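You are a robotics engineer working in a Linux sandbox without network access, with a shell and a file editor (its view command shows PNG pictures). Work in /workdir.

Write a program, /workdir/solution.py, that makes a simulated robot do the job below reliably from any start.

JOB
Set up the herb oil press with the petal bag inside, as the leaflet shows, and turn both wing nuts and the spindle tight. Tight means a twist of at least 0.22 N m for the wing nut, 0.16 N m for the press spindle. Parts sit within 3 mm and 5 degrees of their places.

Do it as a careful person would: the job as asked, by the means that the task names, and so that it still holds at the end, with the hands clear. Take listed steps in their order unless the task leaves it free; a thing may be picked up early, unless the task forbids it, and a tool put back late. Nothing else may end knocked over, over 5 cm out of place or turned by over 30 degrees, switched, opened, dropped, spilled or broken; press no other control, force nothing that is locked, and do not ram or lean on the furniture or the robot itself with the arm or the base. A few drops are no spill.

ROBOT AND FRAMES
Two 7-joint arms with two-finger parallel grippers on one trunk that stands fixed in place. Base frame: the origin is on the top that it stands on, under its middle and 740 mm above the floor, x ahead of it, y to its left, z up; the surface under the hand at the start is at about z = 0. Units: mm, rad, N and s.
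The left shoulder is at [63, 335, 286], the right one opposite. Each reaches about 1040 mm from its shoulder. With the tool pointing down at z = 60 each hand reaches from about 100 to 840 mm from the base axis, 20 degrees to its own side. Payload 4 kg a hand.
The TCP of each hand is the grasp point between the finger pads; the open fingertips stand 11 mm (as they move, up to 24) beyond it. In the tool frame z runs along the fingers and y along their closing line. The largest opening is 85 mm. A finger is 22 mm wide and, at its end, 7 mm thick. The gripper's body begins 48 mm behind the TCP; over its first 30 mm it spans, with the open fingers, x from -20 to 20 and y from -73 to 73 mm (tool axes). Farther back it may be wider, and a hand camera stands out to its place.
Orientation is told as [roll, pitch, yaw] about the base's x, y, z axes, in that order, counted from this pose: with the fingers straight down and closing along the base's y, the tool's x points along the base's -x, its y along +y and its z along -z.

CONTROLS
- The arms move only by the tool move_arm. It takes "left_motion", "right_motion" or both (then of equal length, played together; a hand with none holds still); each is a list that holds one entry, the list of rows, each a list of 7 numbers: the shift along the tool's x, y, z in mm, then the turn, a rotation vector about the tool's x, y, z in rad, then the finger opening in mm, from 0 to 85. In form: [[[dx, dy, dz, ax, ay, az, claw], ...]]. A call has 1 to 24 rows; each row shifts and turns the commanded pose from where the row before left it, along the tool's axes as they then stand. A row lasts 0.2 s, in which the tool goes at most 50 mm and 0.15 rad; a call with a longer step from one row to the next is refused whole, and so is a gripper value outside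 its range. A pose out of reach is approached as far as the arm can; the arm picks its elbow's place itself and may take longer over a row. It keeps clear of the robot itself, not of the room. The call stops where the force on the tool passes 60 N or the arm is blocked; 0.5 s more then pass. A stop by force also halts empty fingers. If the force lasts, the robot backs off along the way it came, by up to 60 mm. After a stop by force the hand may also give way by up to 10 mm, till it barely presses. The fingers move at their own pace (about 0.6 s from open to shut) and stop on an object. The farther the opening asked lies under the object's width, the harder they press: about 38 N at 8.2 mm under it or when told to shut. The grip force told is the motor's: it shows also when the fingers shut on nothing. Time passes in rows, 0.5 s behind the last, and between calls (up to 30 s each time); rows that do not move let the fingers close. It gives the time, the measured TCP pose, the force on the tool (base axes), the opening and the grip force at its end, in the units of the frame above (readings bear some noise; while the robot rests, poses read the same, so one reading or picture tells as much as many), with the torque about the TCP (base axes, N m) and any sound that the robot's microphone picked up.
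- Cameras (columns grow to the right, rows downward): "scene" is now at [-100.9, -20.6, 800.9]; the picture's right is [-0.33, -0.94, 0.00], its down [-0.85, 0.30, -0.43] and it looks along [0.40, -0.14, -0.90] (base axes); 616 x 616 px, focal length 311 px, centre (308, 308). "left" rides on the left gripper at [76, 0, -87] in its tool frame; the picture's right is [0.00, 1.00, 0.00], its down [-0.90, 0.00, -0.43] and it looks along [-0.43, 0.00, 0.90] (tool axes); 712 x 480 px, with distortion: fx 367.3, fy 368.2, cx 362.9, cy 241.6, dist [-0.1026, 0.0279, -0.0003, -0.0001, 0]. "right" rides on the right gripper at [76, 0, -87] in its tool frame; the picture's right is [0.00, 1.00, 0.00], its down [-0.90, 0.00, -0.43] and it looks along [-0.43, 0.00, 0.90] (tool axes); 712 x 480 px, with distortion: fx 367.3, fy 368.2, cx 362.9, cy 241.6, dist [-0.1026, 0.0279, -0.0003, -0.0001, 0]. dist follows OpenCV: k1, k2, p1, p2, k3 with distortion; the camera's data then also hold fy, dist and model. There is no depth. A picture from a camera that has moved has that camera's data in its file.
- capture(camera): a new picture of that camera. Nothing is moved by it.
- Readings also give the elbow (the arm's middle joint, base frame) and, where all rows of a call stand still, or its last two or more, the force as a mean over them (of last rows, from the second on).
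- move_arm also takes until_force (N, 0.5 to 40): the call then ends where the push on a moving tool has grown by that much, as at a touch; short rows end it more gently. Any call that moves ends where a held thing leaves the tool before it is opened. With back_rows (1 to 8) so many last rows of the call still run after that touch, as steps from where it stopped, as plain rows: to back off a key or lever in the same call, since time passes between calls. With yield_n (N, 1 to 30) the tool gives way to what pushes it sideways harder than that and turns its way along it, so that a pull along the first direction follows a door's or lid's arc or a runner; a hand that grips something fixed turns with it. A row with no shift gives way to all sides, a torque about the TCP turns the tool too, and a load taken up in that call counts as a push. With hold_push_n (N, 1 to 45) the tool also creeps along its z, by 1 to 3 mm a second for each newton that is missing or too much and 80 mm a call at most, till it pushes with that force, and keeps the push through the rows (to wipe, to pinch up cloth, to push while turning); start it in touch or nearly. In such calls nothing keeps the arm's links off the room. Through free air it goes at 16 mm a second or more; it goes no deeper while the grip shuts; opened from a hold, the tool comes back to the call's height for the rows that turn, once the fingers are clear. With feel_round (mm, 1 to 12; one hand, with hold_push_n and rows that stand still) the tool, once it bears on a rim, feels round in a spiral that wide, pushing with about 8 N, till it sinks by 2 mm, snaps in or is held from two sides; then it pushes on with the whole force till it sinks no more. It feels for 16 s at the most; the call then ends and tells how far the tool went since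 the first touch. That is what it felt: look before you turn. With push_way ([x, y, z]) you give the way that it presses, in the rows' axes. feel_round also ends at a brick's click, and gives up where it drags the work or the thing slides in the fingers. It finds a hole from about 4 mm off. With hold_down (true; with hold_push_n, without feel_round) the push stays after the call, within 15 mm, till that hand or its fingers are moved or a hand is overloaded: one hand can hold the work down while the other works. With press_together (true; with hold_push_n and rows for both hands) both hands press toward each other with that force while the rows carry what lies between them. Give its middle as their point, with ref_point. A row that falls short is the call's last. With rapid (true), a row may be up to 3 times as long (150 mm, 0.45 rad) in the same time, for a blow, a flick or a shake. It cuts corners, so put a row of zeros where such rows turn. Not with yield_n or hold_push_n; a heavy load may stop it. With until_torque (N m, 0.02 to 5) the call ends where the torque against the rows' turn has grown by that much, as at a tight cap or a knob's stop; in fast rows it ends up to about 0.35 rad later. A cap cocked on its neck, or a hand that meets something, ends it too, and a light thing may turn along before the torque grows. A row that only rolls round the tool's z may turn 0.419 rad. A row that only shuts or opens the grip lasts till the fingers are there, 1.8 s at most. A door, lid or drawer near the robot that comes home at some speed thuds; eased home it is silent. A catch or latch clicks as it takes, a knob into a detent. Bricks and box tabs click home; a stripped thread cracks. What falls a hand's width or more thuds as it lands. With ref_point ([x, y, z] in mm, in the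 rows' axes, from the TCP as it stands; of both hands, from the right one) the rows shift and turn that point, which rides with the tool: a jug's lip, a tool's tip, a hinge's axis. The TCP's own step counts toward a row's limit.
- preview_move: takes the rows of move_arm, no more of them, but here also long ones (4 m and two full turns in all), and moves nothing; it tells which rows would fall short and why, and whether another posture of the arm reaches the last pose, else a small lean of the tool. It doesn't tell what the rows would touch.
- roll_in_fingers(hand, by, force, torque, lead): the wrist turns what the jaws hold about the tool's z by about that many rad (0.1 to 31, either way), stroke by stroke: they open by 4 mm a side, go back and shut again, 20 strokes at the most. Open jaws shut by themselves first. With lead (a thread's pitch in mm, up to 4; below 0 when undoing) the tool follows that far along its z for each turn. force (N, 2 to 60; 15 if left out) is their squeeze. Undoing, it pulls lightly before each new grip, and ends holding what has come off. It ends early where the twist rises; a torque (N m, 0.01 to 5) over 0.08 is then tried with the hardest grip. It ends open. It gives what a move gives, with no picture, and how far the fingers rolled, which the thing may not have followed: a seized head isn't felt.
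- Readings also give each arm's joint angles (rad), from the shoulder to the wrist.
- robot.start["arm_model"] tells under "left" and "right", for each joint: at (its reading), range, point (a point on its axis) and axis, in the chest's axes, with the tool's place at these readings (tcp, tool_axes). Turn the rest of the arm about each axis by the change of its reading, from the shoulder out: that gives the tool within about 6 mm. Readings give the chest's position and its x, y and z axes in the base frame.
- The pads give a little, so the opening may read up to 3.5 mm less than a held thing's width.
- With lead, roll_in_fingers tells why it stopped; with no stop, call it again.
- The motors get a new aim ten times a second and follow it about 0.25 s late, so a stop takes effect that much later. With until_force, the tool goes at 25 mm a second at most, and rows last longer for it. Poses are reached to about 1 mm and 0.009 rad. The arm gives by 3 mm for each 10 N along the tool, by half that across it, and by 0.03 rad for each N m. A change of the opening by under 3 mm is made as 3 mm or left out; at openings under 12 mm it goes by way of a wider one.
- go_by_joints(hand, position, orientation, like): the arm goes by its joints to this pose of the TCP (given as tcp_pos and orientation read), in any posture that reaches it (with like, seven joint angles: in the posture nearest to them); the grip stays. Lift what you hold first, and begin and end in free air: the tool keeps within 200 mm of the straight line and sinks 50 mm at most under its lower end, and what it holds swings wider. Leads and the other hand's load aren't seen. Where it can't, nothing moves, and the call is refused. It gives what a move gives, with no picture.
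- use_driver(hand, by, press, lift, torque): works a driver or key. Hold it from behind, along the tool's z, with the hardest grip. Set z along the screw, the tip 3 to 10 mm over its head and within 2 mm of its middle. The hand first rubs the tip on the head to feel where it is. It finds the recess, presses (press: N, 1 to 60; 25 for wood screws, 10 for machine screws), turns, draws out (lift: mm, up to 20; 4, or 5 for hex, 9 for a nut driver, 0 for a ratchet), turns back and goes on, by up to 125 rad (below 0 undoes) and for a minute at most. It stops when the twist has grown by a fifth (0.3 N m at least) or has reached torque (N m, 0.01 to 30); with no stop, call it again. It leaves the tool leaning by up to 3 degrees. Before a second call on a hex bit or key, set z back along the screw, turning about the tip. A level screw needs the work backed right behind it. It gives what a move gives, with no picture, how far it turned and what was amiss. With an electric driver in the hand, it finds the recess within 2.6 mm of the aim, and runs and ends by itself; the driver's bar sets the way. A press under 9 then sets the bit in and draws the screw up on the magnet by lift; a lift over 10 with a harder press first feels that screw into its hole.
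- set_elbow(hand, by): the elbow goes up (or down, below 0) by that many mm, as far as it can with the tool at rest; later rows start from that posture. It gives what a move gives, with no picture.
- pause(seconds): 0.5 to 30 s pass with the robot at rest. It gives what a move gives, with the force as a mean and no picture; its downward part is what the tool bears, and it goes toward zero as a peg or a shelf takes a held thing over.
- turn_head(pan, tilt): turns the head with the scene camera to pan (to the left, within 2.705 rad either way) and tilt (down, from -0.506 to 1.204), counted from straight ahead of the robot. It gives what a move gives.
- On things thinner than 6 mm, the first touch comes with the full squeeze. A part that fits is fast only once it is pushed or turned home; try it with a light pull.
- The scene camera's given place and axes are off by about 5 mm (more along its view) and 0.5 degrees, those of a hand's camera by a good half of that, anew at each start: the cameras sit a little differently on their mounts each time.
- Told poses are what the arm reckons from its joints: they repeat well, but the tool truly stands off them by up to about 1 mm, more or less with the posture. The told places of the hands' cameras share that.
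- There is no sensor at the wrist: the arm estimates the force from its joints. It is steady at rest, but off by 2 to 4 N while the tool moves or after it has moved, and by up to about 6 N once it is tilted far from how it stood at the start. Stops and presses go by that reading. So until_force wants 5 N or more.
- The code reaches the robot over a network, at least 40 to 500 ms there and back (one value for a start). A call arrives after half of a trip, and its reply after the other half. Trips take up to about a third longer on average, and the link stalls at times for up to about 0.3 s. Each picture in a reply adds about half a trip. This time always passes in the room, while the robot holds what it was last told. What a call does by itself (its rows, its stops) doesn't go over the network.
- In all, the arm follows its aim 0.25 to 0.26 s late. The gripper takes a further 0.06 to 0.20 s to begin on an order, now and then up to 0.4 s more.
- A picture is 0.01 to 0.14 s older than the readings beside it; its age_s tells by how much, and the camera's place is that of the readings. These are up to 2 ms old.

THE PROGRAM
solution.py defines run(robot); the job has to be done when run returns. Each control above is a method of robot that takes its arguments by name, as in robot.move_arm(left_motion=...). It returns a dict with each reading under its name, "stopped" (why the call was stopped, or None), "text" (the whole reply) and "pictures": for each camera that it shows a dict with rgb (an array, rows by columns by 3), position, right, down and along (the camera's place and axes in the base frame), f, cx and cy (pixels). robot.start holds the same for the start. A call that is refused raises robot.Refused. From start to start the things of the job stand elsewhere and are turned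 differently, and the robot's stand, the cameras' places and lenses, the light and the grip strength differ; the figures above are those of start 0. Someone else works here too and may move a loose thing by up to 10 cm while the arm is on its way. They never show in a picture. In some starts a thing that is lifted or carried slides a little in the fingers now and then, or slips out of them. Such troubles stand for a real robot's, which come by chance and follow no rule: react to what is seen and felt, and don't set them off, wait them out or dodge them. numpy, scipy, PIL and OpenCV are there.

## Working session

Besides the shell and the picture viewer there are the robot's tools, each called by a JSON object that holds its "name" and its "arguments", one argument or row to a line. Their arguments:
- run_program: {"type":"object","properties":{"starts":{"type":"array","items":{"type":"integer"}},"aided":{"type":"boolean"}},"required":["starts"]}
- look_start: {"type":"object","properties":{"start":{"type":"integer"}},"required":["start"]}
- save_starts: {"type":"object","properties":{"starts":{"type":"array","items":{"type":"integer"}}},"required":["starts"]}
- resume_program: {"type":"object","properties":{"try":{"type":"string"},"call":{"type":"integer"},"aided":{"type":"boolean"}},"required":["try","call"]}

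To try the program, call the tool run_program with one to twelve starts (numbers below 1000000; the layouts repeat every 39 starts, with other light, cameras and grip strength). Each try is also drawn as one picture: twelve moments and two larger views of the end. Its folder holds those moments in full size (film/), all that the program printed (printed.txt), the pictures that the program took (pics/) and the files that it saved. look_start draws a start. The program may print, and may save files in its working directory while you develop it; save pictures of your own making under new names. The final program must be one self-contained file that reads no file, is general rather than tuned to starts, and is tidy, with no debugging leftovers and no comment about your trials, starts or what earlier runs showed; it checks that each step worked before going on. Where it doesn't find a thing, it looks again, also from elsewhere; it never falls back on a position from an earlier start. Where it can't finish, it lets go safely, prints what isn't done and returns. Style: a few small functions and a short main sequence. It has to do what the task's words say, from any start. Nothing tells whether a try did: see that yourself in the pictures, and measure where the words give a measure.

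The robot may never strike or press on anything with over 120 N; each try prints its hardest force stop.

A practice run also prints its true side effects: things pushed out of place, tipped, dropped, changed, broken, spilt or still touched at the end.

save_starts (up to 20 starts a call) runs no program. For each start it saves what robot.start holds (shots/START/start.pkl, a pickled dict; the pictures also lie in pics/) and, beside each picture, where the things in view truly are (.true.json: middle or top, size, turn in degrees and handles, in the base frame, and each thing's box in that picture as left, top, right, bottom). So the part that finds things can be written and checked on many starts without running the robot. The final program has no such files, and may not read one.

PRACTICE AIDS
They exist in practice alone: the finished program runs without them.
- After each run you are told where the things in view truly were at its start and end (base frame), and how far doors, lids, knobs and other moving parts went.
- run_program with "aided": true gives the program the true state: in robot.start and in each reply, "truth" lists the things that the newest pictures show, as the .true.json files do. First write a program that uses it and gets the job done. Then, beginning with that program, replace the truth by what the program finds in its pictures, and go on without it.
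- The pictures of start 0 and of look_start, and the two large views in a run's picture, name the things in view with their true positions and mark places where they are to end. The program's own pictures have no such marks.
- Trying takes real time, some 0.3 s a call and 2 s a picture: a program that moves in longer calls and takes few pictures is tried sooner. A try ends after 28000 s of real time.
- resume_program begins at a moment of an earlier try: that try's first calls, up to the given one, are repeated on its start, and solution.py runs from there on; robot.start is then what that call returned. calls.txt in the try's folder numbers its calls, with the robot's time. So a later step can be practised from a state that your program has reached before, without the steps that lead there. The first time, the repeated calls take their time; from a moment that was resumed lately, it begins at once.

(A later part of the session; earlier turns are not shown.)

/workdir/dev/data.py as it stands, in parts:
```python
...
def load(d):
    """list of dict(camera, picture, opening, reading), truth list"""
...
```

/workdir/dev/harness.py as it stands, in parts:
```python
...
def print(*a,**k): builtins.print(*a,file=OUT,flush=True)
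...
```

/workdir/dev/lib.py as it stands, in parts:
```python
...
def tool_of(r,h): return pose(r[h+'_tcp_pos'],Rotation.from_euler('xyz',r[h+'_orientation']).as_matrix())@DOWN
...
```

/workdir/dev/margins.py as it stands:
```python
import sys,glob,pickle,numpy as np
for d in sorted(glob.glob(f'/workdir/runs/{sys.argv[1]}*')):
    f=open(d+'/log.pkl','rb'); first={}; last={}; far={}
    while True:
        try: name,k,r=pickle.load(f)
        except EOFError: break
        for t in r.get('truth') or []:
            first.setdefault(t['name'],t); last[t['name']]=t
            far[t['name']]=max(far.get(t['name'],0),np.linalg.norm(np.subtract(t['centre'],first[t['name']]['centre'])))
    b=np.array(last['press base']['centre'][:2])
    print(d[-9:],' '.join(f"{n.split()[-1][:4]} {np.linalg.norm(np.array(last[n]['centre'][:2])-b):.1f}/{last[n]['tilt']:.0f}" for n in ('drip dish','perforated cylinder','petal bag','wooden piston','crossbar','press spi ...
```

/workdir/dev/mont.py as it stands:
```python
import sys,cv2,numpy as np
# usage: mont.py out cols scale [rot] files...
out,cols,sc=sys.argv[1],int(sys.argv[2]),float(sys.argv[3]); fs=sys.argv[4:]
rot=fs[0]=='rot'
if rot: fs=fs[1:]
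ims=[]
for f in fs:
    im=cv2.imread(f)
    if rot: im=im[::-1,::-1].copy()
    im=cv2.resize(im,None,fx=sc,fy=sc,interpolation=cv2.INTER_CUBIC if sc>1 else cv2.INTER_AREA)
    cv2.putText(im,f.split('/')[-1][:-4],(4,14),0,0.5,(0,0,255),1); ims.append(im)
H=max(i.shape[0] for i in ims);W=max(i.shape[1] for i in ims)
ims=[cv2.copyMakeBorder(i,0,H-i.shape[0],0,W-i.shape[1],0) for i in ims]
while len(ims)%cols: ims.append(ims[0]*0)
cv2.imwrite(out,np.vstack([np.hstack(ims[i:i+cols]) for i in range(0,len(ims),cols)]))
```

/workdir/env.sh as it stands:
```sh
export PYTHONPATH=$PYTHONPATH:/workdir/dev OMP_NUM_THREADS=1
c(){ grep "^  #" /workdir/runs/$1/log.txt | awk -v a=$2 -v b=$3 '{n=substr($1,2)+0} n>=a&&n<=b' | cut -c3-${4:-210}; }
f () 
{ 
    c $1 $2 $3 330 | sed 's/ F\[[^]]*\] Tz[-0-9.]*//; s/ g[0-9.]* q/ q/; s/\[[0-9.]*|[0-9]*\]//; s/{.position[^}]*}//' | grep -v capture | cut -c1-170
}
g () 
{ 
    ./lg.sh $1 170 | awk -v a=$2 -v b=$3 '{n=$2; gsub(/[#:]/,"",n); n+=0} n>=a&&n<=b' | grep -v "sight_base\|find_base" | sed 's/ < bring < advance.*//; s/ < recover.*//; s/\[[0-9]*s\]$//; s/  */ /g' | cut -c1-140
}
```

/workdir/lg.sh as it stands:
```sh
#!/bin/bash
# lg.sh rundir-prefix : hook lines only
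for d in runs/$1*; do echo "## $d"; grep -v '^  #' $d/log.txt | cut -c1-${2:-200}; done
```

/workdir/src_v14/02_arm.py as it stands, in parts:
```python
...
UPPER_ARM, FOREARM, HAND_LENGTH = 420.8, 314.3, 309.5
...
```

```bash
cd /workdir && . ./env.sh; ./lg.sh 044 230 | grep "^##\|TROUBLE\|plan_push\|found_in" | sed 's/stopped in row [0-9]* ([a-z]* hand): //; s/; the comm[^@]*//; s/ < bring.*//; s/ < advance.*//; s/the [a-z]* arm did not get through: //; s/TROUBLE//' | cut -c1-110; python dev/margins.py 044; grep -H "60 N\|passe\|blocked" runs/044*/log.txt | grep "  #" | cut -c10-330
```

```text
## runs/044_start3013
 #144: the piston is not where it was @ inspect
 #401: the held thing left the tool@ follow < straight < pick
## runs/044_start3014
 #277: the held thing left the tool@ follow < straight < pick
## runs/044_start3015
 #249: the fingers did not get the nut @ pick
## runs/044_start3016
 #398: the arm was blocked (forearm on something outside)@ follow < travel < go < set_down
 #401: the arm was blocked@ follow < straight < put_aside < let_go < recover < carry_out
 #402: the arm was blocked@ follow < straight < put_aside < let_go < recover < carry_out
 #404: the force on the tool passed its limit at 60 N (the readings are from after the stop)@ follow < travel 
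 #410: the arm was blocked@ follow < travel < go < views_round < find_base < recover < carry_out
 #415: the arm was blocked@ follow < travel < go < views_round < find_base < recover < carry_out
 #420: the arm was blocked@ follow < travel < go < views_round < find_base < recover < carry_out
 #425: the arm was blocked@ follow < travel < go < views_round < find_base < recover < carry_out
 #559: the arm was blocked (forearm on something outside)@ follow < travel < go < pick
 #564: the force on the tool passed its limit at 60 N (the readings are from after the stop)@ follow < travel 
 #607: the arm was blocked (forearm on something outside)@ follow < travel < go < pick
 #649: the arm was blocked (forearm on something outside)@ follow < travel < go < pick
 #695: the force on the tool passed its limit at 60 N (the readings are from after the stop)@ follow < travel 
 #738: the arm was blocked@ follow < travel < go < pick
 #793: the spindle has tilted in the fingers @ check_grasp < set_down
 #800: the spindle has tilted in the fingers @ check_grasp < set_down < put_aside < let_go < recover < carry_o
 #851: the arm was blocked@ follow < travel < go < pick
## runs/044_start3017
 #247: the arm was blocked (forearm on something outside)@ follow < travel < go < pick
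 #303: the arm was blocked (forearm on something outside)@ follow < straight < withdraw < set_down
 #418: the arm was blocked@ follow < travel < go < set_down
 #421: the arm was blocked@ follow < straight < put_aside < let_go < recover < carry_out
 #436: the arm was blocked@ follow < travel < go < views_round < find_base < recover < carry_out
 #442: the force on the tool passed its limit at 60 N (the readings are from after the stop)@ follow < travel 
 #447: the arm was blocked@ follow < travel < go < views_round < find_base < recover < carry_out
 #485: the arm was blocked (forearm on something outside)@ follow < travel < go < pick
 #525: the arm was blocked@ follow < travel < go < pick
 #564: the arm was blocked@ follow < travel < go < pick
 #652: the arm was blocked (forearm on something outside)@ follow < travel < go < set_down
 #657: the arm was blocked@ follow < travel < go < set_down < put_aside < let_go < recover < carry_out
 #704: the arm was blocked@ follow < travel < go < pick
 #783: the arm was blocked (forearm on something outside)@ follow < straight < withdraw < set_down
 #903: the arm was blocked@ follow < straight < withdraw < set_down
## runs/044_start3018
## runs/044_start3019
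## runs/044_start3020
 #121: the held thing left the tool@ follow < travel < go < put_in
## runs/044_start3021
 #51: no dish was seen @ bring
## runs/044_start3022
 #84: the cylinder is not where it was @ inspect
 #277: the held thing left the tool@ follow < travel < go < put_in
## runs/044_start3023
 #59: the dish has been moved @ pick
plan_push #433 nut 7 ('right', array([ 323.5, -421.1,   39.5]), np.float64(20.0), array([0., 1., 0.])) [1s]
## runs/044_start3024
 #136: the held thing left the tool@ follow < travel < go < put_in
start3013 dish 1.0/0 cyli 1.4/0 bag 1.0/0 pist 1.0/0 cros 1.0/0 spin 1.0/0 | moved presb 0 screb 0 dishb 12 presl 0
start3014 dish 1.0/0 cyli 1.0/0 bag 2.0/0 pist 2.2/0 cros 0.0/0 spin 0.0/0 | moved presb 0 screb 1 dishb 0 presl 0
start3015 dish 1.0/0 cyli 1.4/0 bag 1.0/0 pist 2.2/0 cros 0.0/0 spin 0.0/0 | moved presb 0 screb 0 dishb 0 presl 0
start3016 dish 1.0/0 cyli 2.2/0 bag 1.0/0 pist 2.2/0 cros 1.4/0 spin 1.4/0 | moved presb 0 screb 1 dishb 1 presl 0
start3017 dish 1.0/0 cyli 2.0/0 bag 0.0/0 pist 1.0/0 cros 1.4/0 spin 1.4/0 | moved presb 0 screb 1 dishb 0 presl 0
start3018 dish 1.4/0 cyli 1.4/0 bag 1.0/0 pist 1.0/0 cros 0.0/0 spin 0.0/0 | moved presb 0 screb 0 dishb 0 presl 0
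start3019 dish 1.0/0 cyli 0.0/0 bag 1.4/0 pist 0.0/0 cros 0.0/0 spin 0.0/0 | moved presb 0 screb 1 dishb 0 presl 0
start3020 dish 1.0/0 cyli 1.0/0 bag 1.0/0 pist 1.4/0 cros 0.0/0 spin 0.0/0 | moved presb 0 screb 1 dishb 0 presl 0
start3021 dish 1.0/0 cyli 1.4/0 bag 1.0/0 pist 2.2/0 cros 0.0/0 spin 0.0/0 | moved presb 0 screb 1 dishb 0 presl 0
start3022 dish 1.0/0 cyli 0.0/0 bag 0.0/0 pist 1.0/0 cros 1.4/0 spin 1.4/0 | moved presb 0 screb 1 dishb 0 presl 0
start3023 dish 1.0/0 cyli 0.0/0 bag 1.0/0 pist 0.0/0 cros 1.0/0 spin 1.0/0 | moved presb 0 screb 1 dishb 0 presl 0
start3024 dish 0.0/0 cyli 0.0/0 bag 1.0/0 pist 1.4/0 cros 1.0/0 spin 1.0/0 | moved presb 0 screb 1 dishb 0 presl 0
start3016/log.txt:  #398 t800.9 r 6  p[461.4,-471.5,142.6] o[-0.447,0.81,-2.342] F[0.0,1.4,2.8] Tz0.06 op31.5/41.1 g22.5 q[-1.0,0.8,-0.2,1.6,-0.6,1.3,2.1] stopped in row 2 (right hand): the arm was blocked (forearm on something outside); the commanded pose is now the measured one {'the right forearm leant on something,u
start3016/log.txt:  #401 t805.2 r 4  p[461.1,-471.3,165.5] o[-0.447,0.812,-2.341] F[1.6,0.6,2.7] Tz0.03 op31.5/41.1 g22.5 q[-1.0,0.8,-0.2,1.6,-0.6,1.4,2.0] stopped in row 4 (right hand): the arm was blocked; the commanded pose is now the measured one {'the right forearm leant on something,up to 18 N': '','hardest press 
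start3016/log.txt:  #402 t806.4 r 2  p[460.6,-470.4,172.6] o[-0.447,0.812,-2.343] F[1.9,0.5,2.5] Tz0.24 op31.5/41.1 g21.8 q[-1.0,0.8,-0.2,1.6,-0.6,1.4,2.0] stopped in row 2 (right hand): the arm was blocked; the commanded pose is now the measured one {'the right forearm leant on something,up to 16 N': '','hardest press 
start3016/log.txt:  #404 t809.1 r 4  p[475.8,-478.9,125.4] o[-0.234,0.915,-2.204] F[0.8,0.8,2.5] Tz0.15 op31.5/41.1 g22.6 q[-1.0,0.9,-0.3,1.6,-0.6,1.2,2.3] stopped in row 4 (right hand): the force on the tool passed its limit at 60 N (the readings are from after the stop); the commanded pose is now the measured one {'th
start3016/log.txt:  #405 t814.1 r 21 {'until_force': 6} p[477.8,-481.5,26.2] o[-0.223,0.909,-2.199] F[1.5,-0.2,4.6] Tz0.06 op31.5/41.1 g22.3 q[-1.0,1.1,-0.3,1.6,-0.6,1.1,2.4]  {'the right forearm leant on something,up to 9 N': '','hardest press of base,trunk or arm so far': '71 N','stops so far': '4,the hardest at 60 N'
start3016/log.txt:  #406 t815.3 r 1  p[477.8,-481.5,26.5] o[-0.223,0.909,-2.198] F[1.5,-0.2,4.8] Tz0.05 op51.5/52.0 g0.0 q[-1.0,1.1,-0.3,1.6,-0.6,1.1,2.4]  {'hardest press of base,trunk or arm so far': '71 N','stops so far': '4,the hardest at 60 N'} [1.1|1105]
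start3016/log.txt:  #407 t816.5 r 1  p[477.8,-481.4,26.4] o[-0.223,0.909,-2.198] F[1.5,-0.2,4.8] Tz0.06 op60.0/59.8 g0.0 q[-1.0,1.1,-0.3,1.6,-0.6,1.1,2.4]  {'hardest press of base,trunk or arm so far': '71 N','stops so far': '4,the hardest at 60 N'} [1.0|1106]
start3016/log.txt:  #408 t817.8 r 3  p[467.8,-473.0,34.6] o[-0.283,0.93,-2.218] F[1.5,-1.3,2.8] Tz0.19 op60.0/59.8 g0.1 q[-1.0,1.1,-0.3,1.6,-0.6,1.1,2.4] stopped in row 3 (right hand): the arm was blocked (forearm on something outside); the commanded pose is now the measured one {'the right forearm leant on something,up
start3016/log.txt:  #409 t819.2 r set_elbow {'by': 69.53} p[468.9,-473.8,34.6] o[-0.281,0.93,-2.218] F[1.0,1.7,1.9] Tz-0.07 op/59.8 g0.0 q[-1.0,1.1,-0.2,1.6,-0.7,1.2,2.4]  {'the right forearm leant on something,up to 15 N': '','hardest press of base,trunk or arm so far': '71 N','stops so far': '5,the hardest at 60 N'} [
start3016/log.txt:  #410 t820.3 r 9  p[467.8,-471.9,41.8] o[-0.3,0.934,-2.23] F[0.6,1.2,2.8] Tz0.09 op85.0/85.3 g0.0 q[-1.0,1.1,-0.2,1.6,-0.7,1.2,2.4] stopped in row 2 (right hand): the arm was blocked; the commanded pose is now the measured one {'the right forearm leant on something,up to 29 N': '','hardest press of ba
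start3016/log.txt:  #411 t821.6 l 1  p[463.2,334.7,450.4] o[0.002,-0.002,-3.142] F[-0.3,1.0,-0.3] Tz0.11 op45.7/45.6 g0.1 q[-0.0,0.2,-0.0,1.1,0.0,1.8,0.0]  {'hardest press of base,trunk or arm so far': '71 N','stops so far': '6,the hardest at 60 N'} [0.7|1110]
start3016/log.txt:  #412 t822.6 l 1  p[463.2,334.7,450.3] o[0.002,-0.002,-3.142] F[-0.4,1.2,0.0] Tz0.12 op45.7/45.6 g0.0 q[-0.0,0.2,-0.0,1.1,0.0,1.8,0.0]  {'hardest press of base,trunk or arm so far': '71 N','stops so far': '6,the hardest at 60 N'} [0.6|1110]
start3016/log.txt:  #413 t823.6 r 1  p[467.1,-471.7,42.0] o[-0.298,0.934,-2.23] F[0.1,0.9,2.5] Tz-0.02 op85.0/85.3 g0.0 q[-1.0,1.1,-0.2,1.6,-0.7,1.2,2.4]  {'hardest press of base,trunk or arm so far': '71 N','stops so far': '6,the hardest at 60 N'} [0.7|1111]
start3016/log.txt:  #414 t824.9 r 3  p[458.5,-465.5,48.7] o[-0.351,0.948,-2.25] F[-0.5,1.7,2.4] Tz-0.32 op85.0/85.3 g0.0 q[-1.0,1.1,-0.2,1.6,-0.7,1.2,2.4] stopped in row 3 (right hand): the arm was blocked (forearm on something outside); the commanded pose is now the measured one {'the right forearm leant on something,u
start3016/log.txt:  #415 t826.1 r 9  p[458.7,-464.0,62.7] o[-0.351,0.948,-2.251] F[2.3,2.1,1.6] Tz0.16 op85.0/85.3 g0.1 q[-1.0,1.0,-0.2,1.6,-0.7,1.2,2.4] stopped in row 2 (right hand): the arm was blocked; the commanded pose is now the measured one {'the right forearm leant on something,up to 20 N': '','hardest press of
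start3016/log.txt:  #416 t827.3 l 1  p[463.3,334.6,450.3] o[0.002,-0.002,-3.142] F[0.6,0.6,-0.4] Tz0.11 op53.6/53.7 g0.0 q[-0.0,0.2,-0.0,1.1,0.0,1.8,0.0]  {'hardest press of base,trunk or arm so far': '71 N','stops so far': '8,the hardest at 60 N'} [0.9|1114]
start3016/log.txt:  #417 t828.3 l 1  p[463.3,334.6,450.3] o[0.002,-0.002,-3.142] F[0.5,0.6,-0.4] Tz0.1 op53.6/53.7 g0.1 q[-0.0,0.2,-0.0,1.1,0.0,1.8,0.0]  {'hardest press of base,trunk or arm so far': '71 N','stops so far': '8,the hardest at 60 N'} [0.7|1115]
start3016/log.txt:  #418 t829.2 r 1  p[458.7,-464.0,62.3] o[-0.351,0.948,-2.251] F[2.3,2.1,1.6] Tz0.15 op85.0/85.3 g0.0 q[-1.0,1.0,-0.2,1.6,-0.7,1.2,2.4]  {'hardest press of base,trunk or arm so far': '71 N','stops so far': '8,the hardest at 60 N'} [0.5|1116]
start3016/log.txt:  #419 t830.6 r 4  p[452.4,-458.9,69.3] o[-0.4,0.963,-2.276] F[1.9,1.2,3.0] Tz0.01 op85.0/85.3 g0.1 q[-1.0,1.0,-0.2,1.6,-0.7,1.3,2.4] stopped in row 3 (right hand): the arm was blocked (forearm on something outside); the commanded pose is now the measured one {'the right forearm leant on something,up t
start3016/log.txt:  #420 t831.7 r 9  p[450.9,-457.0,80.3] o[-0.419,0.965,-2.293] F[0.7,2.4,3.1] Tz0.01 op85.0/85.3 g0.1 q[-1.0,1.0,-0.2,1.6,-0.7,1.3,2.3] stopped in row 2 (right hand): the arm was blocked; the commanded pose is now the measured one {'the right forearm leant on something,up to 25 N': '','hardest press of
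start3016/log.txt:  #421 t832.9 l 1  p[463.2,334.6,450.3] o[0.002,-0.002,-3.142] F[-0.4,0.5,0.0] Tz0.1 op61.7/61.5 g0.0 q[-0.0,0.2,-0.0,1.1,0.0,1.8,0.0]  {'hardest press of base,trunk or arm so far': '71 N','stops so far': '10,the hardest at 60 N'} [1.0|1118]
start3016/log.txt:  #422 t833.9 l 1  p[463.3,334.6,450.3] o[0.002,-0.002,-3.142] F[-0.5,0.7,0.0] Tz0.12 op61.7/61.5 g0.1 q[-0.0,0.2,-0.0,1.1,0.0,1.8,0.0]  {'hardest press of base,trunk or arm so far': '71 N','stops so far': '10,the hardest at 60 N'} [0.7|1119]
start3016/log.txt:  #423 t834.9 r 1  p[451.0,-456.7,80.3] o[-0.419,0.965,-2.291] F[0.7,2.4,3.1] Tz0.02 op85.0/85.3 g0.1 q[-1.0,1.0,-0.2,1.6,-0.7,1.3,2.3]  {'hardest press of base,trunk or arm so far': '71 N','stops so far': '10,the hardest at 60 N'} [0.6|1120]
start3016/log.txt:  #424 t836.1 r 3  p[445.3,-452.2,86.7] o[-0.464,0.977,-2.316] F[1.1,2.3,3.2] Tz0.02 op85.0/85.3 g0.0 q[-1.0,1.0,-0.2,1.6,-0.7,1.3,2.3] stopped in row 3 (right hand): the arm was blocked (forearm on something outside); the commanded pose is now the measured one {'the right forearm leant on something,up
start3016/log.txt:  #425 t837.3 r 10  p[445.7,-450.4,103.6] o[-0.462,0.977,-2.316] F[-0.2,0.9,3.7] Tz-0.23 op85.0/85.3 g0.0 q[-1.0,1.0,-0.2,1.6,-0.7,1.3,2.3] stopped in row 2 (right hand): the arm was blocked; the commanded pose is now the measured one {'the right forearm leant on something,up to 28 N': '','hardest pres
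start3016/log.txt:  #426 t838.5 l 1  p[463.3,334.6,450.3] o[0.002,-0.002,-3.142] F[-0.6,0.9,0.7] Tz0.1 op69.5/69.7 g0.1 q[-0.0,0.2,-0.0,1.1,0.0,1.8,0.0]  {'hardest press of base,trunk or arm so far': '71 N','stops so far': '12,the hardest at 60 N'} [0.7|1122]
start3016/log.txt:  #427 t839.5 l 1  p[463.3,334.6,450.3] o[0.002,-0.002,-3.142] F[-0.5,0.9,1.0] Tz0.09 op69.5/69.7 g0.1 q[-0.0,0.2,-0.0,1.1,0.0,1.8,0.0]  {'hardest press of base,trunk or arm so far': '71 N','stops so far': '12,the hardest at 60 N'} [0.5|1122]
start3016/log.txt:  #428 t840.5 r 1  p[445.5,-450.3,103.2] o[-0.464,0.977,-2.316] F[-0.3,0.9,3.7] Tz-0.23 op85.0/85.3 g0.1 q[-1.0,1.0,-0.2,1.6,-0.7,1.3,2.3]  {'hardest press of base,trunk or arm so far': '71 N','stops so far': '12,the hardest at 60 N'} [0.5|1123]
start3016/log.txt:  #429 t841.6 r 4  p[444.2,-451.6,104.9] o[-0.466,0.977,-2.318] F[1.4,1.3,1.9] Tz-0.08 op85.0/85.3 g0.0 q[-1.0,1.0,-0.2,1.6,-0.7,1.3,2.3] stopped in row 2 (right hand): the arm was blocked (forearm on something outside); the commanded pose is now the measured one {'the right forearm leant on something,
start3016/log.txt:  #430 t844.4 r 10  p[406.3,-308.1,214.0] o[-0.733,0.25,-2.55] F[-0.3,0.2,3.3] Tz0.05 op85.0/85.3 g0.0 q[-0.5,0.6,-0.1,1.8,-0.5,1.4,1.3]  {'the right forearm leant on something,up to 7 N': '','hardest press of base,trunk or arm so far': '71 N','stops so far': '13,the hardest at 60 N'} [6.4|1130]
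start3016/log.txt:  #431 t847.8 r 12  p[239.3,-147.2,261.1] o[-0.004,0.0,2.747] F[-1.1,1.3,0.9] Tz0.12 op85.0/85.3 g0.1 q[0.6,-0.1,-0.2,2.1,-0.0,1.1,-1.2]  {'hardest press of base,trunk or arm so far': '71 N','stops so far': '13,the hardest at 60 N'} [17.2|1147]
start3016/log.txt:  #433 t852.7 r 18  p[240.1,-147.0,258.9] o[-0.002,0.004,-1.134] F[0.5,-0.9,1.8] Tz0.13 op85.0/85.3 g0.0 q[0.7,-0.1,-0.1,2.1,-0.0,1.1,1.2]  {'hardest press of base,trunk or arm so far': '71 N','stops so far': '13,the hardest at 60 N'} [2.4|1152]
start3016/log.txt:  #435 t857.3 r 15  p[458.2,-335.7,450.3] o[-0.004,-0.001,3.142] F[0.3,-0.8,1.0] Tz-0.19 op85.0/85.3 g0.0 q[0.2,0.2,0.3,1.2,-0.1,1.8,0.1]  {'hardest press of base,trunk or arm so far': '71 N','stops so far': '13,the hardest at 60 N'} [2.4|1156]
start3016/log.txt:  #436 t859.5 l 7  p[340.7,103.8,312.2] o[-0.003,-0.003,2.449] F[0.6,0.9,0.5] Tz-0.05 op85.0/85.3 g0.0 q[0.4,0.2,-0.4,1.7,0.1,1.3,-0.0]  {'hardest press of base,trunk or arm so far': '71 N','stops so far': '13,the hardest at 60 N'} [1.3|1157]
start3016/log.txt:  #438 t861.9 l 6  p[331.7,144.0,314.6] o[0.002,0.0,-3.037] F[-1.3,0.6,0.1] Tz-0.04 op85.0/85.3 g0.2 q[0.4,0.1,-0.3,1.8,0.0,1.3,-0.7]  {'hardest press of base,trunk or arm so far': '71 N','stops so far': '13,the hardest at 60 N'} [1.3|1160]
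< truncated lines 104-864 >
... F[1.5,-1.2,0.2] Tz0.07 op35.0/45.2 g23.4 q[-0.9,1.0,0.0,1.8,-0.6,1.5,-0.2] stopped in row 13 (right hand): the force on the tool changed by as much as was asked; the commanded pose now lies on the row's line,as far along
start3017/log.txt:  #902 t1893.8 r 1  p[357.3,-405.2,89.9] o[-0.012,-1.176,1.599] F[1.8,-1.3,-0.4] Tz0.16 op55.0/55.5 g0.1 q[-0.8,1.0,0.0,1.8,-0.6,1.5,-0.2]  {'hardest press of base,trunk or arm so far': '86 N','stops so far': '24,the hardest at 60 N'} [1.3|2317]
start3017/log.txt:  #903 t1895.2 r 4  p[358.0,-427.7,99.6] o[-0.014,-1.175,1.6] F[0.4,-1.5,-1.0] Tz-0.12 op55.0/55.5 g0.0 q[-0.9,1.0,0.1,1.7,-0.6,1.5,-0.2] stopped in row 4 (right hand): the arm was blocked; the commanded pose is now the measured one {'the right forearm leant on something,up to 19 N': '','hardest press 
start3017/log.txt:  #904 t1896.0 l 1  p[462.1,334.3,450.3] o[0.0,0.003,3.14] F[-0.5,-1.3,-1.3] Tz0.05 op85.0/85.2 g0.0 q[-0.0,0.2,-0.0,1.1,0.0,1.8,0.0]  {'the right forearm leant on something,up to 6 N': '','hardest press of base,trunk or arm so far': '86 N','stops so far': '25,the hardest at 60 N'} [0.7|2319]
start3017/log.txt:  #905 t1896.9 l 1  p[462.1,334.3,450.3] o[0.0,0.003,3.14] F[-0.6,-1.4,-1.4] Tz0.08 op85.0/85.2 g0.0 q[-0.0,0.2,-0.0,1.1,0.0,1.8,0.0]  {'the right forearm leant on something,up to 5 N': '','hardest press of base,trunk or arm so far': '86 N','stops so far': '25,the hardest at 60 N'} [0.9|2320]
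start3017/log.txt:  #906 t1898.1 r 1  p[358.0,-427.6,99.2] o[-0.012,-1.177,1.599] F[0.4,-1.5,-1.0] Tz-0.12 op63.5/63.5 g0.1 q[-0.9,1.0,0.1,1.7,-0.6,1.5,-0.2]  {'the right forearm leant on something,up to 5 N': '','hardest press of base,trunk or arm so far': '86 N','stops so far': '25,the hardest at 60 N'} [0.9|2320]
start3017/log.txt:  #907 t1899.2 r 3  p[355.1,-425.3,104.9] o[0.012,-1.196,1.581] F[1.1,-1.6,-0.9] Tz0.06 op63.5/63.5 g0.1 q[-0.9,1.0,0.1,1.7,-0.6,1.6,-0.2] stopped in row 2 (right hand): the arm was blocked (forearm on something outside); the commanded pose is now the measured one {'the right forearm leant on something
start3017/log.txt:  #908 t1901.4 r 8  p[329.0,-287.9,181.8] o[0.253,-0.712,1.984] F[1.4,-1.7,-0.1] Tz-0.04 op85.0/85.2 g0.1 q[-0.3,0.6,-0.0,1.9,-0.4,1.4,-0.6]  {'the right forearm leant on something,up to 7 N': '','hardest press of base,trunk or arm so far': '86 N','stops so far': '26,the hardest at 60 N'} [1.6|2323]
start3017/log.txt:  #909 t1903.9 r 8  p[236.6,-148.6,260.2] o[0.002,0.002,2.757] F[0.7,-2.0,-0.5] Tz-0.15 op85.0/85.2 g0.0 q[0.4,-0.1,-0.3,2.1,-0.0,1.1,-1.1]  {'hardest press of base,trunk or arm so far': '86 N','stops so far': '26,the hardest at 60 N'} [1.8|2325]
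start3017/log.txt:  #911 t1908.4 r 18  p[237.0,-148.5,260.4] o[0.002,0.002,-1.124] F[2.0,0.2,-0.7] Tz-0.06 op85.0/85.2 g0.0 q[0.5,-0.1,-0.2,2.1,-0.0,1.1,1.3]  {'hardest press of base,trunk or arm so far': '86 N','stops so far': '26,the hardest at 60 N'} [2.9|2329]
start3017/log.txt:  #913 t1912.9 r 15  p[461.9,-336.2,448.6] o[0.0,-0.002,3.136] F[2.3,0.9,0.2] Tz-0.06 op85.0/85.2 g0.1 q[0.1,0.2,0.2,1.2,-0.0,1.8,0.1]  {'hardest press of base,trunk or arm so far': '86 N','stops so far': '26,the hardest at 60 N'} [2.5|2332]
start3017/log.txt:  #914 t1914.9 l 7  p[342.9,104.7,312.5] o[-0.005,-0.001,2.452] F[0.0,-0.5,-0.3] Tz0.07 op85.0/85.2 g0.0 q[0.4,0.2,-0.3,1.7,0.1,1.3,-0.0]  {'hardest press of base,trunk or arm so far': '86 N','stops so far': '26,the hardest at 60 N'} [1.3|2334]
start3017/log.txt:  #916 t1917.0 l 6  p[332.9,144.2,315.2] o[0.007,0.002,-3.04] F[-0.2,-0.8,0.0] Tz0.14 op85.0/85.2 g0.1 q[0.4,0.1,-0.2,1.8,0.0,1.3,-0.7]  {'hardest press of base,trunk or arm so far': '86 N','stops so far': '26,the hardest at 60 N'} [1.2|2336]
start3017/log.txt:  #917 t1918.9 l 6  p[318.1,179.1,314.4] o[0.002,0.002,-2.253] F[0.0,-0.4,0.1] Tz0.08 op85.0/85.2 g0.1 q[0.3,-0.0,-0.2,1.8,0.0,1.3,-1.4]  {'hardest press of base,trunk or arm so far': '86 N','stops so far': '26,the hardest at 60 N'} [1.1|2337]
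start3017/log.txt:  #918 t1920.3 l 4  p[306.5,202.4,312.5] o[-0.007,0.002,-1.726] F[-1.0,0.0,-0.5] Tz-0.01 op85.0/85.2 g0.0 q[0.3,-0.1,-0.2,1.9,-0.0,1.3,-1.9]  {'hardest press of base,trunk or arm so far': '86 N','stops so far': '26,the hardest at 60 N'} [0.9|2338]
start3017/log.txt:  #920 t1922.4 l 6  p[406.9,255.1,392.3] o[-0.002,-0.005,-2.499] F[-1.1,0.0,-0.8] Tz0.12 op85.0/85.2 g0.0 q[0.2,0.1,-0.0,1.5,0.0,1.6,-0.9]  {'hardest press of base,trunk or arm so far': '86 N','stops so far': '26,the hardest at 60 N'} [1.5|2340]
start3017/log.txt:  #921 t1924.0 l 5  p[461.9,334.0,450.2] o[-0.002,0.002,3.137] F[-1.3,-0.5,0.2] Tz-0.03 op85.0/85.2 g0.1 q[-0.0,0.2,-0.0,1.1,0.0,1.8,0.0]  {'hardest press of base,trunk or arm so far': '86 N','stops so far': '26,the hardest at 60 N'} [1.4|2342]
start3017/log.txt:  #922 t1928.5 r 19  p[275.2,-466.2,312.4] o[0.002,-0.002,0.702] F[2.2,0.0,0.4] Tz-0.03 op85.0/85.2 g0.0 q[-0.1,-0.1,0.4,2.0,0.1,1.3,-2.0]  {'hardest press of base,trunk or arm so far': '86 N','stops so far': '26,the hardest at 60 N'} [3.1|2345]
start3017/log.txt:  #924 t1932.6 r 16  p[377.8,-447.6,313.2] o[-0.002,0.0,2.798] F[-0.1,0.0,-0.4] Tz-0.16 op85.0/85.2 g0.0 q[0.0,0.1,0.4,1.8,-0.0,1.3,0.1]  {'hardest press of base,trunk or arm so far': '86 N','stops so far': '26,the hardest at 60 N'} [2.7|2348]
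start3017/log.txt:  #926 t1936.7 r 16  p[309.0,-368.2,312.7] o[0.0,-0.005,-1.386] F[1.3,-0.6,-0.8] Tz-0.04 op85.0/85.2 g0.1 q[0.3,-0.1,0.4,2.0,0.1,1.3,1.8]  {'hardest press of base,trunk or arm so far': '86 N','stops so far': '26,the hardest at 60 N'} [3.1|2353]
start3017/log.txt:  #928 t1942.4 r 24  p[316.7,-444.8,312.9] o[0.002,-0.002,1.675] F[1.5,1.1,-0.4] Tz-0.09 op85.0/85.2 g0.0 q[-0.1,-0.1,0.3,1.9,0.0,1.3,-1.1]  {'hardest press of base,trunk or arm so far': '86 N','stops so far': '26,the hardest at 60 N'} [3.6|2357]
start3017/log.txt:  #929 t1944.6 r 7  p[313.5,-467.6,313.7] o[-0.002,0.0,0.737] F[1.1,1.1,-0.4] Tz-0.1 op85.0/85.2 g0.0 q[-0.2,-0.0,0.3,1.9,0.0,1.3,-1.9]  {'hardest press of base,trunk or arm so far': '86 N','stops so far': '26,the hardest at 60 N'} [1.5|2359]
start3017/log.txt:  #931 t1948.7 r 16  p[415.4,-445.4,312.2] o[0.005,-0.003,2.836] F[0.8,-0.9,0.1] Tz-0.03 op85.0/85.2 g0.0 q[-0.2,0.2,0.2,1.7,-0.0,1.3,0.0]  {'hardest press of base,trunk or arm so far': '86 N','stops so far': '26,the hardest at 60 N'} [2.9|2362]
start3017/log.txt:  #933 t1952.8 r 16  p[343.4,-369.8,314.1] o[0.009,0.002,-1.34] F[2.7,-0.6,-0.4] Tz-0.08 op85.0/85.2 g0.0 q[-0.2,-0.0,-0.0,1.9,-0.0,1.3,2.0]  {'hardest press of base,trunk or arm so far': '86 N','stops so far': '26,the hardest at 60 N'} [2.8|2366]
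start3017/log.txt:  #935 t1958.8 r 7  p[377.5,-398.6,129.4] o[-0.1,0.345,-0.81] F[0.6,-0.5,1.3] Tz-0.09 op85.0/85.2 g0.0 q[-0.3,0.5,-0.0,1.9,-0.1,1.1,2.7]  {'hardest press of base,trunk or arm so far': '86 N','stops so far': '26,the hardest at 60 N'} [3.6|2375]
start3017/log.txt:  #937 t1963.4 r 18  p[388.8,-401.9,127.7] o[-0.176,-0.297,-3.119] F[1.7,-0.7,-0.5] Tz-0.11 op85.0/85.2 g0.0 q[0.1,0.6,0.6,1.8,-0.4,1.2,0.7]  {'hardest press of base,trunk or arm so far': '86 N','stops so far': '26,the hardest at 60 N'} [3.6|2379]
start3017/log.txt:  #939 t1966.0 r set_elbow {'by': 91.06} p[388.9,-401.9,127.9] o[-0.176,-0.297,-3.115] F[1.5,-0.6,-0.2] Tz-0.06 op/85.2 g0.1 q[0.0,0.6,0.4,1.8,-0.3,1.1,0.6]  {'hardest press of base,trunk or arm so far': '86 N','stops so far': '26,the hardest at 60 N'} [1.6|2383]
start3017/log.txt:  #940 t1967.4 r 4  p[357.3,-388.4,138.8] o[-0.002,0.003,-2.878] F[2.1,-0.4,-0.9] Tz-0.05 op61.0/61.2 g0.0 q[0.2,0.3,0.4,2.2,-0.2,0.7,0.7]  {'hardest press of base,trunk or arm so far': '86 N','stops so far': '26,the hardest at 60 N'} [1.2|2384]
start3017/log.txt:  #942 t1970.6 r 10 {'until_force': 8} p[356.8,-388.2,92.6] o[-0.004,0.0,-2.88] F[2.3,0.3,1.2] Tz0.04 op61.0/61.2 g0.1 q[0.1,0.4,0.4,2.3,-0.3,0.5,0.8]  {'hardest press of base,trunk or arm so far': '86 N','stops so far': '26,the hardest at 60 N'} [2.4|2388]
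start3017/log.txt:  #943 t1971.4 r 1  p[358.0,-388.3,94.1] o[0.005,-0.002,-2.871] F[2.0,0.6,-0.4] Tz-0.13 op61.0/61.2 g0.1 q[0.1,0.4,0.4,2.3,-0.3,0.5,0.7]  {'hardest press of base,trunk or arm so far': '86 N','stops so far': '26,the hardest at 60 N'} [0.5|2388]
start3017/log.txt:  #944 t1972.6 r 1  p[358.0,-388.4,94.1] o[0.007,0.0,-2.871] F[2.2,0.6,-0.4] Tz-0.13 op35.0/45.5 g22.3 q[0.1,0.4,0.4,2.3,-0.3,0.5,0.7]  {'hardest press of base,trunk or arm so far': '86 N','stops so far': '26,the hardest at 60 N'} [1.4|2390]
start3017/log.txt:  #945 t1974.1 r 4  p[358.0,-388.4,138.7] o[0.007,-0.002,-2.871] F[1.6,0.3,-2.2] Tz-0.09 op35.0/45.5 g22.8 q[0.2,0.3,0.4,2.2,-0.2,0.7,0.6]  {'hardest press of base,trunk or arm so far': '86 N','stops so far': '26,the hardest at 60 N'} [1.7|2391]
start3017/log.txt:  #946 t1976.9 r 10  p[237.2,-148.7,241.5] o[-0.002,0.002,-1.838] F[2.0,-1.0,-1.4] Tz-0.12 op35.0/45.5 g23.0 q[0.7,-0.0,-0.1,2.1,-0.0,1.1,0.5]  {'hardest press of base,trunk or arm so far': '86 N','stops so far': '26,the hardest at 60 N'} [4.2|2396]
start3017/log.txt:  #948 t1978.7 r 1  p[237.4,-147.4,240.9] o[-0.002,0.002,-1.821] F[2.2,-0.7,-1.3] Tz-0.13 op35.0/45.5 g22.9 q[0.7,-0.0,-0.1,2.1,-0.0,1.1,0.5]  {'hardest press of base,trunk or arm so far': '86 N','stops so far': '26,the hardest at 60 N'} [2.1|2400]
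start3017/log.txt:  #949 t1980.5 r 6 {'until_force': 6} p[236.1,-147.7,215.1] o[-0.004,0.002,-1.829] F[1.4,0.4,0.1] Tz-0.01 op35.0/45.5 g22.5 q[0.7,-0.0,-0.1,2.2,-0.0,1.0,0.5]  {'hardest press of base,trunk or arm so far': '86 N','stops so far': '26,the hardest at 60 N'} [2.7|2403]
start3017/log.txt:  #950 t1981.4 r 1  p[237.4,-147.7,215.0] o[0.009,-0.005,-1.829] F[0.3,0.4,-0.6] Tz-0.05 op35.0/45.5 g22.7 q[0.7,-0.0,-0.1,2.2,0.0,1.0,0.5]  {'hardest press of base,trunk or arm so far': '86 N','stops so far': '26,the hardest at 60 N'} [1.4|2404]
start3017/log.txt:  #951 t1982.2 r 1  p[236.2,-146.5,214.8] o[0.009,-0.005,-1.829] F[0.8,0.0,-1.1] Tz-0.06 op35.0/45.5 g22.4 q[0.7,-0.0,-0.1,2.2,0.0,1.0,0.5]  {'hardest press of base,trunk or arm so far': '86 N','stops so far': '26,the hardest at 60 N'} [1.3|2405]
start3017/log.txt:  #952 t1984.2 r 6 {'until_force': 6} p[236.5,-147.5,204.8] o[0.004,0.002,-1.829] F[0.9,-0.1,0.0] Tz-0.07 op35.0/45.5 g22.5 q[0.7,0.0,-0.1,2.2,0.0,0.9,0.5] stopped in row 6 (right hand): the force on the tool changed by as much as was asked; the commanded pose now lies on the row's line,as far along as
start3017/log.txt:  #953 t1987.0 r 11 {'until_torque': 0.33} p[236.3,-147.2,204.2] o[-0.002,-0.002,-3.13] F[-1.4,1.8,3.8] Tz-0.03 op35.0/45.5 g22.8 q[0.7,0.0,-0.1,2.2,-0.0,0.9,-0.8]  {'hardest press of base,trunk or arm so far': '86 N','stops so far': '26,the hardest at 60 N'} [5.8|2414]
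start3017/log.txt:  #954 t1988.5 r 1  p[236.3,-147.2,204.3] o[-0.002,-0.002,-3.13] F[2.0,-0.2,0.9] Tz-0.07 op55.0/55.5 g0.0 q[0.7,0.0,-0.1,2.2,-0.0,0.9,-0.8]  {'hardest press of base,trunk or arm so far': '86 N','stops so far': '26,the hardest at 60 N'} [2.1|2416]
start3017/log.txt:  #955 t1989.7 r 3  p[237.4,-148.5,248.7] o[-0.003,-0.002,-3.131] F[1.3,-0.6,-1.7] Tz-0.09 op55.0/55.2 g0.0 q[0.7,-0.1,-0.1,2.1,-0.0,1.1,-0.8]  {'hardest press of base,trunk or arm so far': '86 N','stops so far': '26,the hardest at 60 N'} [1.2|2418]
start3017/log.txt:  #957 t1993.3 r 12  p[236.2,-148.5,240.5] o[-0.002,-0.002,-1.566] F[1.1,-0.2,-0.6] Tz-0.06 op57.0/58.5 g0.1 q[0.7,-0.0,-0.1,2.1,-0.0,1.1,0.8]  {'hardest press of base,trunk or arm so far': '86 N','stops so far': '26,the hardest at 60 N'} [2.2|2421]
start3017/log.txt:  #958 t1995.4 r 7 {'until_force': 8} p[236.3,-148.6,206.5] o[-0.002,-0.002,-1.569] F[1.8,-0.4,0.8] Tz-0.08 op57.0/58.5 g0.1 q[0.7,0.0,-0.1,2.2,0.0,0.9,0.8]  {'hardest press of base,trunk or arm so far': '86 N','stops so far': '26,the hardest at 60 N'} [1.7|2423]
start3017/log.txt:  #959 t1996.2 r 1  p[236.3,-148.5,206.6] o[0.007,0.007,-1.562] F[1.4,-0.6,0.7] Tz-0.05 op57.0/58.5 g0.0 q[0.7,0.0,-0.1,2.2,0.0,0.9,0.8]  {'hardest press of base,trunk or arm so far': '86 N','stops so far': '26,the hardest at 60 N'} [0.6|2424]
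start3017/log.txt:  #960 t2045.9 r roll_in_fingers {'by': 12.5,'force': 10,'torque': 0.25,'lead': 4} p[236.6,-147.1,198.5] o[0.0,0.007,1.648] F[1.4,-0.3,0.2] Tz-0.05 op/67.5 g0.0 q[0.6,0.0,-0.3,2.2,0.0,0.9,-2.3]  {'hardest press of base,trunk or arm so far': '86 N','stops so far': '26,the hardest at 60 N','fingers rolle
start3017/log.txt:  #961 t2111.6 r roll_in_fingers {'by': 12.5,'force': 10,'torque': 0.25,'lead': 4} p[236.7,-146.8,192.3] o[0.007,0.003,-2.284] F[2.7,-0.3,-0.8] Tz-0.07 op/68.5 g0.1 q[0.4,0.0,-0.4,2.2,0.0,0.9,0.0] the twist at the wrist rose to the torque asked for {'hardest press of base,trunk or arm so far': '86 N','
start3017/log.txt:  #962 t2112.8 r 3  p[236.5,-146.8,237.4] o[0.007,0.005,-2.284] F[1.8,0.8,-2.0] Tz-0.09 op68.5/68.5 g0.1 q[0.4,-0.0,-0.4,2.1,-0.0,1.0,0.1]  {'hardest press of base,trunk or arm so far': '86 N','stops so far': '26,the hardest at 60 N'} [1.6|2558]
start3017/log.txt:  #964 t2114.2 l 1  p[461.8,333.9,450.3] o[-0.003,0.002,3.14] F[-0.6,-0.1,0.7] Tz-0.04 op85.0/85.2 g0.1 q[-0.0,0.2,-0.0,1.1,0.0,1.8,0.0]  {'hardest press of base,trunk or arm so far': '86 N','stops so far': '26,the hardest at 60 N'} [0.8|2561]
start3017/log.txt:  #965 t2115.0 l 1  p[461.8,333.9,450.3] o[-0.003,0.002,3.14] F[-0.7,-0.2,0.7] Tz-0.05 op85.0/85.2 g0.1 q[-0.0,0.2,-0.0,1.1,0.0,1.8,0.0]  {'hardest press of base,trunk or arm so far': '86 N','stops so far': '26,the hardest at 60 N'} [0.6|2561]
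start3017/log.txt:  #966 t2117.5 r 9  p[461.5,-335.3,451.1] o[-0.003,-0.004,3.14] F[1.6,0.6,-1.5] Tz-0.13 op68.5/68.5 g0.0 q[0.0,0.2,0.0,1.1,-0.0,1.8,0.0]  {'hardest press of base,trunk or arm so far': '86 N','stops so far': '26,the hardest at 60 N'} [1.5|2563]
start3017/log.txt:  #967 t2118.3 l 1  p[462.7,335.1,450.1] o[-0.003,0.002,3.14] F[-0.2,-0.1,0.9] Tz0.04 op85.0/85.2 g0.0 q[-0.0,0.2,-0.0,1.1,0.0,1.8,0.0]  {'hardest press of base,trunk or arm so far': '86 N','stops so far': '26,the hardest at 60 N'} [0.8|2564]
start3017/log.txt:  #968 t2119.4 r 1  p[461.4,-334.5,450.5] o[0.0,-0.004,-3.14] F[1.5,0.7,-1.6] Tz-0.1 op76.5/76.5 g0.0 q[0.0,0.2,0.0,1.1,-0.0,1.8,0.0]  {'hardest press of base,trunk or arm so far': '86 N','stops so far': '26,the hardest at 60 N'} [0.8|2564]
start3017/log.txt:  #969 t2120.2 r 1  p[461.4,-334.5,450.5] o[0.0,-0.004,-3.14] F[1.5,0.7,-1.6] Tz-0.11 op76.5/76.5 g0.1 q[0.0,0.2,0.0,1.1,-0.0,1.8,0.0]  {'hardest press of base,trunk or arm so far': '86 N','stops so far': '26,the hardest at 60 N'} [0.5|2565]
start3017/log.txt:  #970 t2121.1 r 1  p[462.3,-335.7,449.3] o[0.0,0.003,-3.142] F[1.1,0.2,-1.2] Tz-0.1 op76.5/76.5 g0.0 q[0.0,0.2,0.0,1.1,-0.0,1.8,0.0]  {'hardest press of base,trunk or arm so far': '86 N','stops so far': '26,the hardest at 60 N'} [0.6|2566]
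```

```bash
cd /workdir && . ./env.sh && cat > /tmp/w1.py <<'E'
import glob,pickle,numpy as np,sys
np.set_printoptions(precision=0,suppress=True)
out=[]
for d in sorted(glob.glob('/workdir/runs/04[134]*')+glob.glob('/workdir/runs/03[67]*')):
    S=pickle.load(open(sorted(glob.glob(d+'/state_*'))[0],'rb')); b=[p for k,p,_ in S['things'] if k=='base'][0][1,3]
    w=S['walls']; out.append(f"{d.split('start')[1]}: {w[0]:.0f} {w[1]-b:.0f} {w[2]-b:.0f} (b{b:.0f})")
print('; '.join(out))
E
python /tmp/w1.py; cat > /tmp/w2.py <<'E'
from replay import *
np.set_printoptions(precision=0,suppress=True)
for d in ('044_start3016','044_start3017'):
    d='/workdir/runs/'+d; L=log(d); k=0
    for n,(name,a,r) in enumerate(L):
        if 'forearm on something' in str(r.get('stopped')) and k<7:
            k+=1; t=tool_of(r,'right'); print(n,'tcp',t[:3,3],'wrist',t[:3,3]-HAND_LENGTH*t[:3,2],'elbow',r['right_elbow'])
E
python /tmp/w2.py; ls runs/044_start3016/pics | head -8 | tr '\n' ' '; python dev/mont.py v/a.png 3 0.8 $(ls runs/044_start3016/pics/*_scene.png | sed -n 2p) $(ls runs/044_start3017/pics/*_scene.png | sed -n 2p) $(ls runs/044_start3018/pics/*_scene.png | sed -n 2p)
```

```text
63: 638 -590 588 (b-48); 64: 636 -591 589 (b-147); 67: 638 -590 588 (b-48); 68: 636 -590 590 (b-150); 70: 636 -590 588 (b-148); 71: 640 -591 587 (b-147); 73: 638 -590 588 (b-148); 75: 636 -590 588 (b-48); 76: 636 -590 588 (b-148); 77: 636 -588 588 (b-48); 87: 638 -588 588 (b52); 90: 638 -589 587 (b-47); 101: 636 -589 589 (b-47); 103: 640 -592 590 (b-148); 107: 638 -590 588 (b-148); 113: 638 -589 587 (b-99); 116: 638 -589 589 (b-49); 120: 638 -589 589 (b-47); 126: 638 -589 589 (b53); 129: 638 -590 590 (b-48); 133: 642 -589 589 (b-149); 96: 638 -589 587 (b-147); 2002: 638 -589 587 (b-147); 2005: 638 -637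 591 (b-147); 2008: 638 -589 589 (b-147); 2009: 640 -590 586 (b-148); 3001: 638 -593 589 (b-147); 3002: 638 -588 586 (b-48); 3003: 642 -589 589 (b-149); 3004: 638 -592 590 (b2); 3005: 640 -588 588 (b-148); 3006: 636 -589 589 (b-49); 3007: 636 -592 588 (b-146); 3008: 636 -590 588 (b-148); 3009: 638 -589 589 (b-147); 3010: 638 -591 589 (b-49); 3011: 642 -588 588 (b-148); 3012: 638 -590 588 (b52); 3013: 636 -590 588 (b-98); 3014: 638 -589 589 (b51); 3015: 638 -590 588 (b-48); 3016: 640 -683 588 (b-148); 3017: 638 -679 586 (b-148); 3018: 636 -590 588 (b-148); 3019: 640 -590 590 (b-148); 3020: 638 -589 589 (b-97); 3021: 636 -589 591 (b-149); 3022: 638 -590 588 (b-148); 3023: 638 -589 589 (b-147); 3024: 638 -590 588 (b-148)
398 tcp [ 461. -472.  143.] wrist [ 416. -710.  335.] elbow [239.0, -590.1, 565.2]
408 tcp [ 468. -473.   35.] wrist [ 393. -715.  212.] elbow [246.1, -651.9, 483.1]
414 tcp [ 458. -466.   49.] wrist [ 393. -716.  218.] elbow [263.0, -634.8, 493.0]
419 tcp [ 452. -459.   69.] wrist [ 392. -715.  232.] elbow [258.0, -631.1, 503.9]
424 tcp [ 445. -452.   87.] wrist [ 392. -715.  242.] elbow [254.0, -628.0, 511.0]
429 tcp [ 444. -452.  105.] wrist [ 390. -714.  260.] elbow [247.9, -621.8, 523.9]
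559 tcp [ 427. -622.   86.] wrist [ 415. -706.  384.] elbow [296.0, -500.0, 589.0]
247 tcp [ 376. -494.   86.] wrist [ 378. -706.  311.] elbow [225.9, -599.0, 564.0]
251 tcp [ 371. -489.   92.] wrist [ 378. -706.  313.] elbow [224.9, -599.0, 565.2]
303 tcp [ 435. -495.   35.] wrist [ 370. -710.  248.] elbow [208.1, -654.1, 511.0]
307 tcp [ 426. -485.   42.] wrist [ 370. -710.  246.] elbow [207.0, -655.0, 509.0]
435 tcp [ 474. -517.  100.] wrist [ 539. -703.  339.] elbow [383.0, -487.1, 506.1]
446 tcp [ 472. -514.  176.] wrist [ 540. -701.  413.] elbow [335.0, -505.8, 551.1]
485 tcp [ 467. -495.   88.] wrist [ 545. -702.  304.] elbow [366.1, -527.9, 495.8]
000_left.json 000_left.png 000_right.json 000_right.png 000_scene.json 000_scene.png 010_scene.json 010_scene.png 
```

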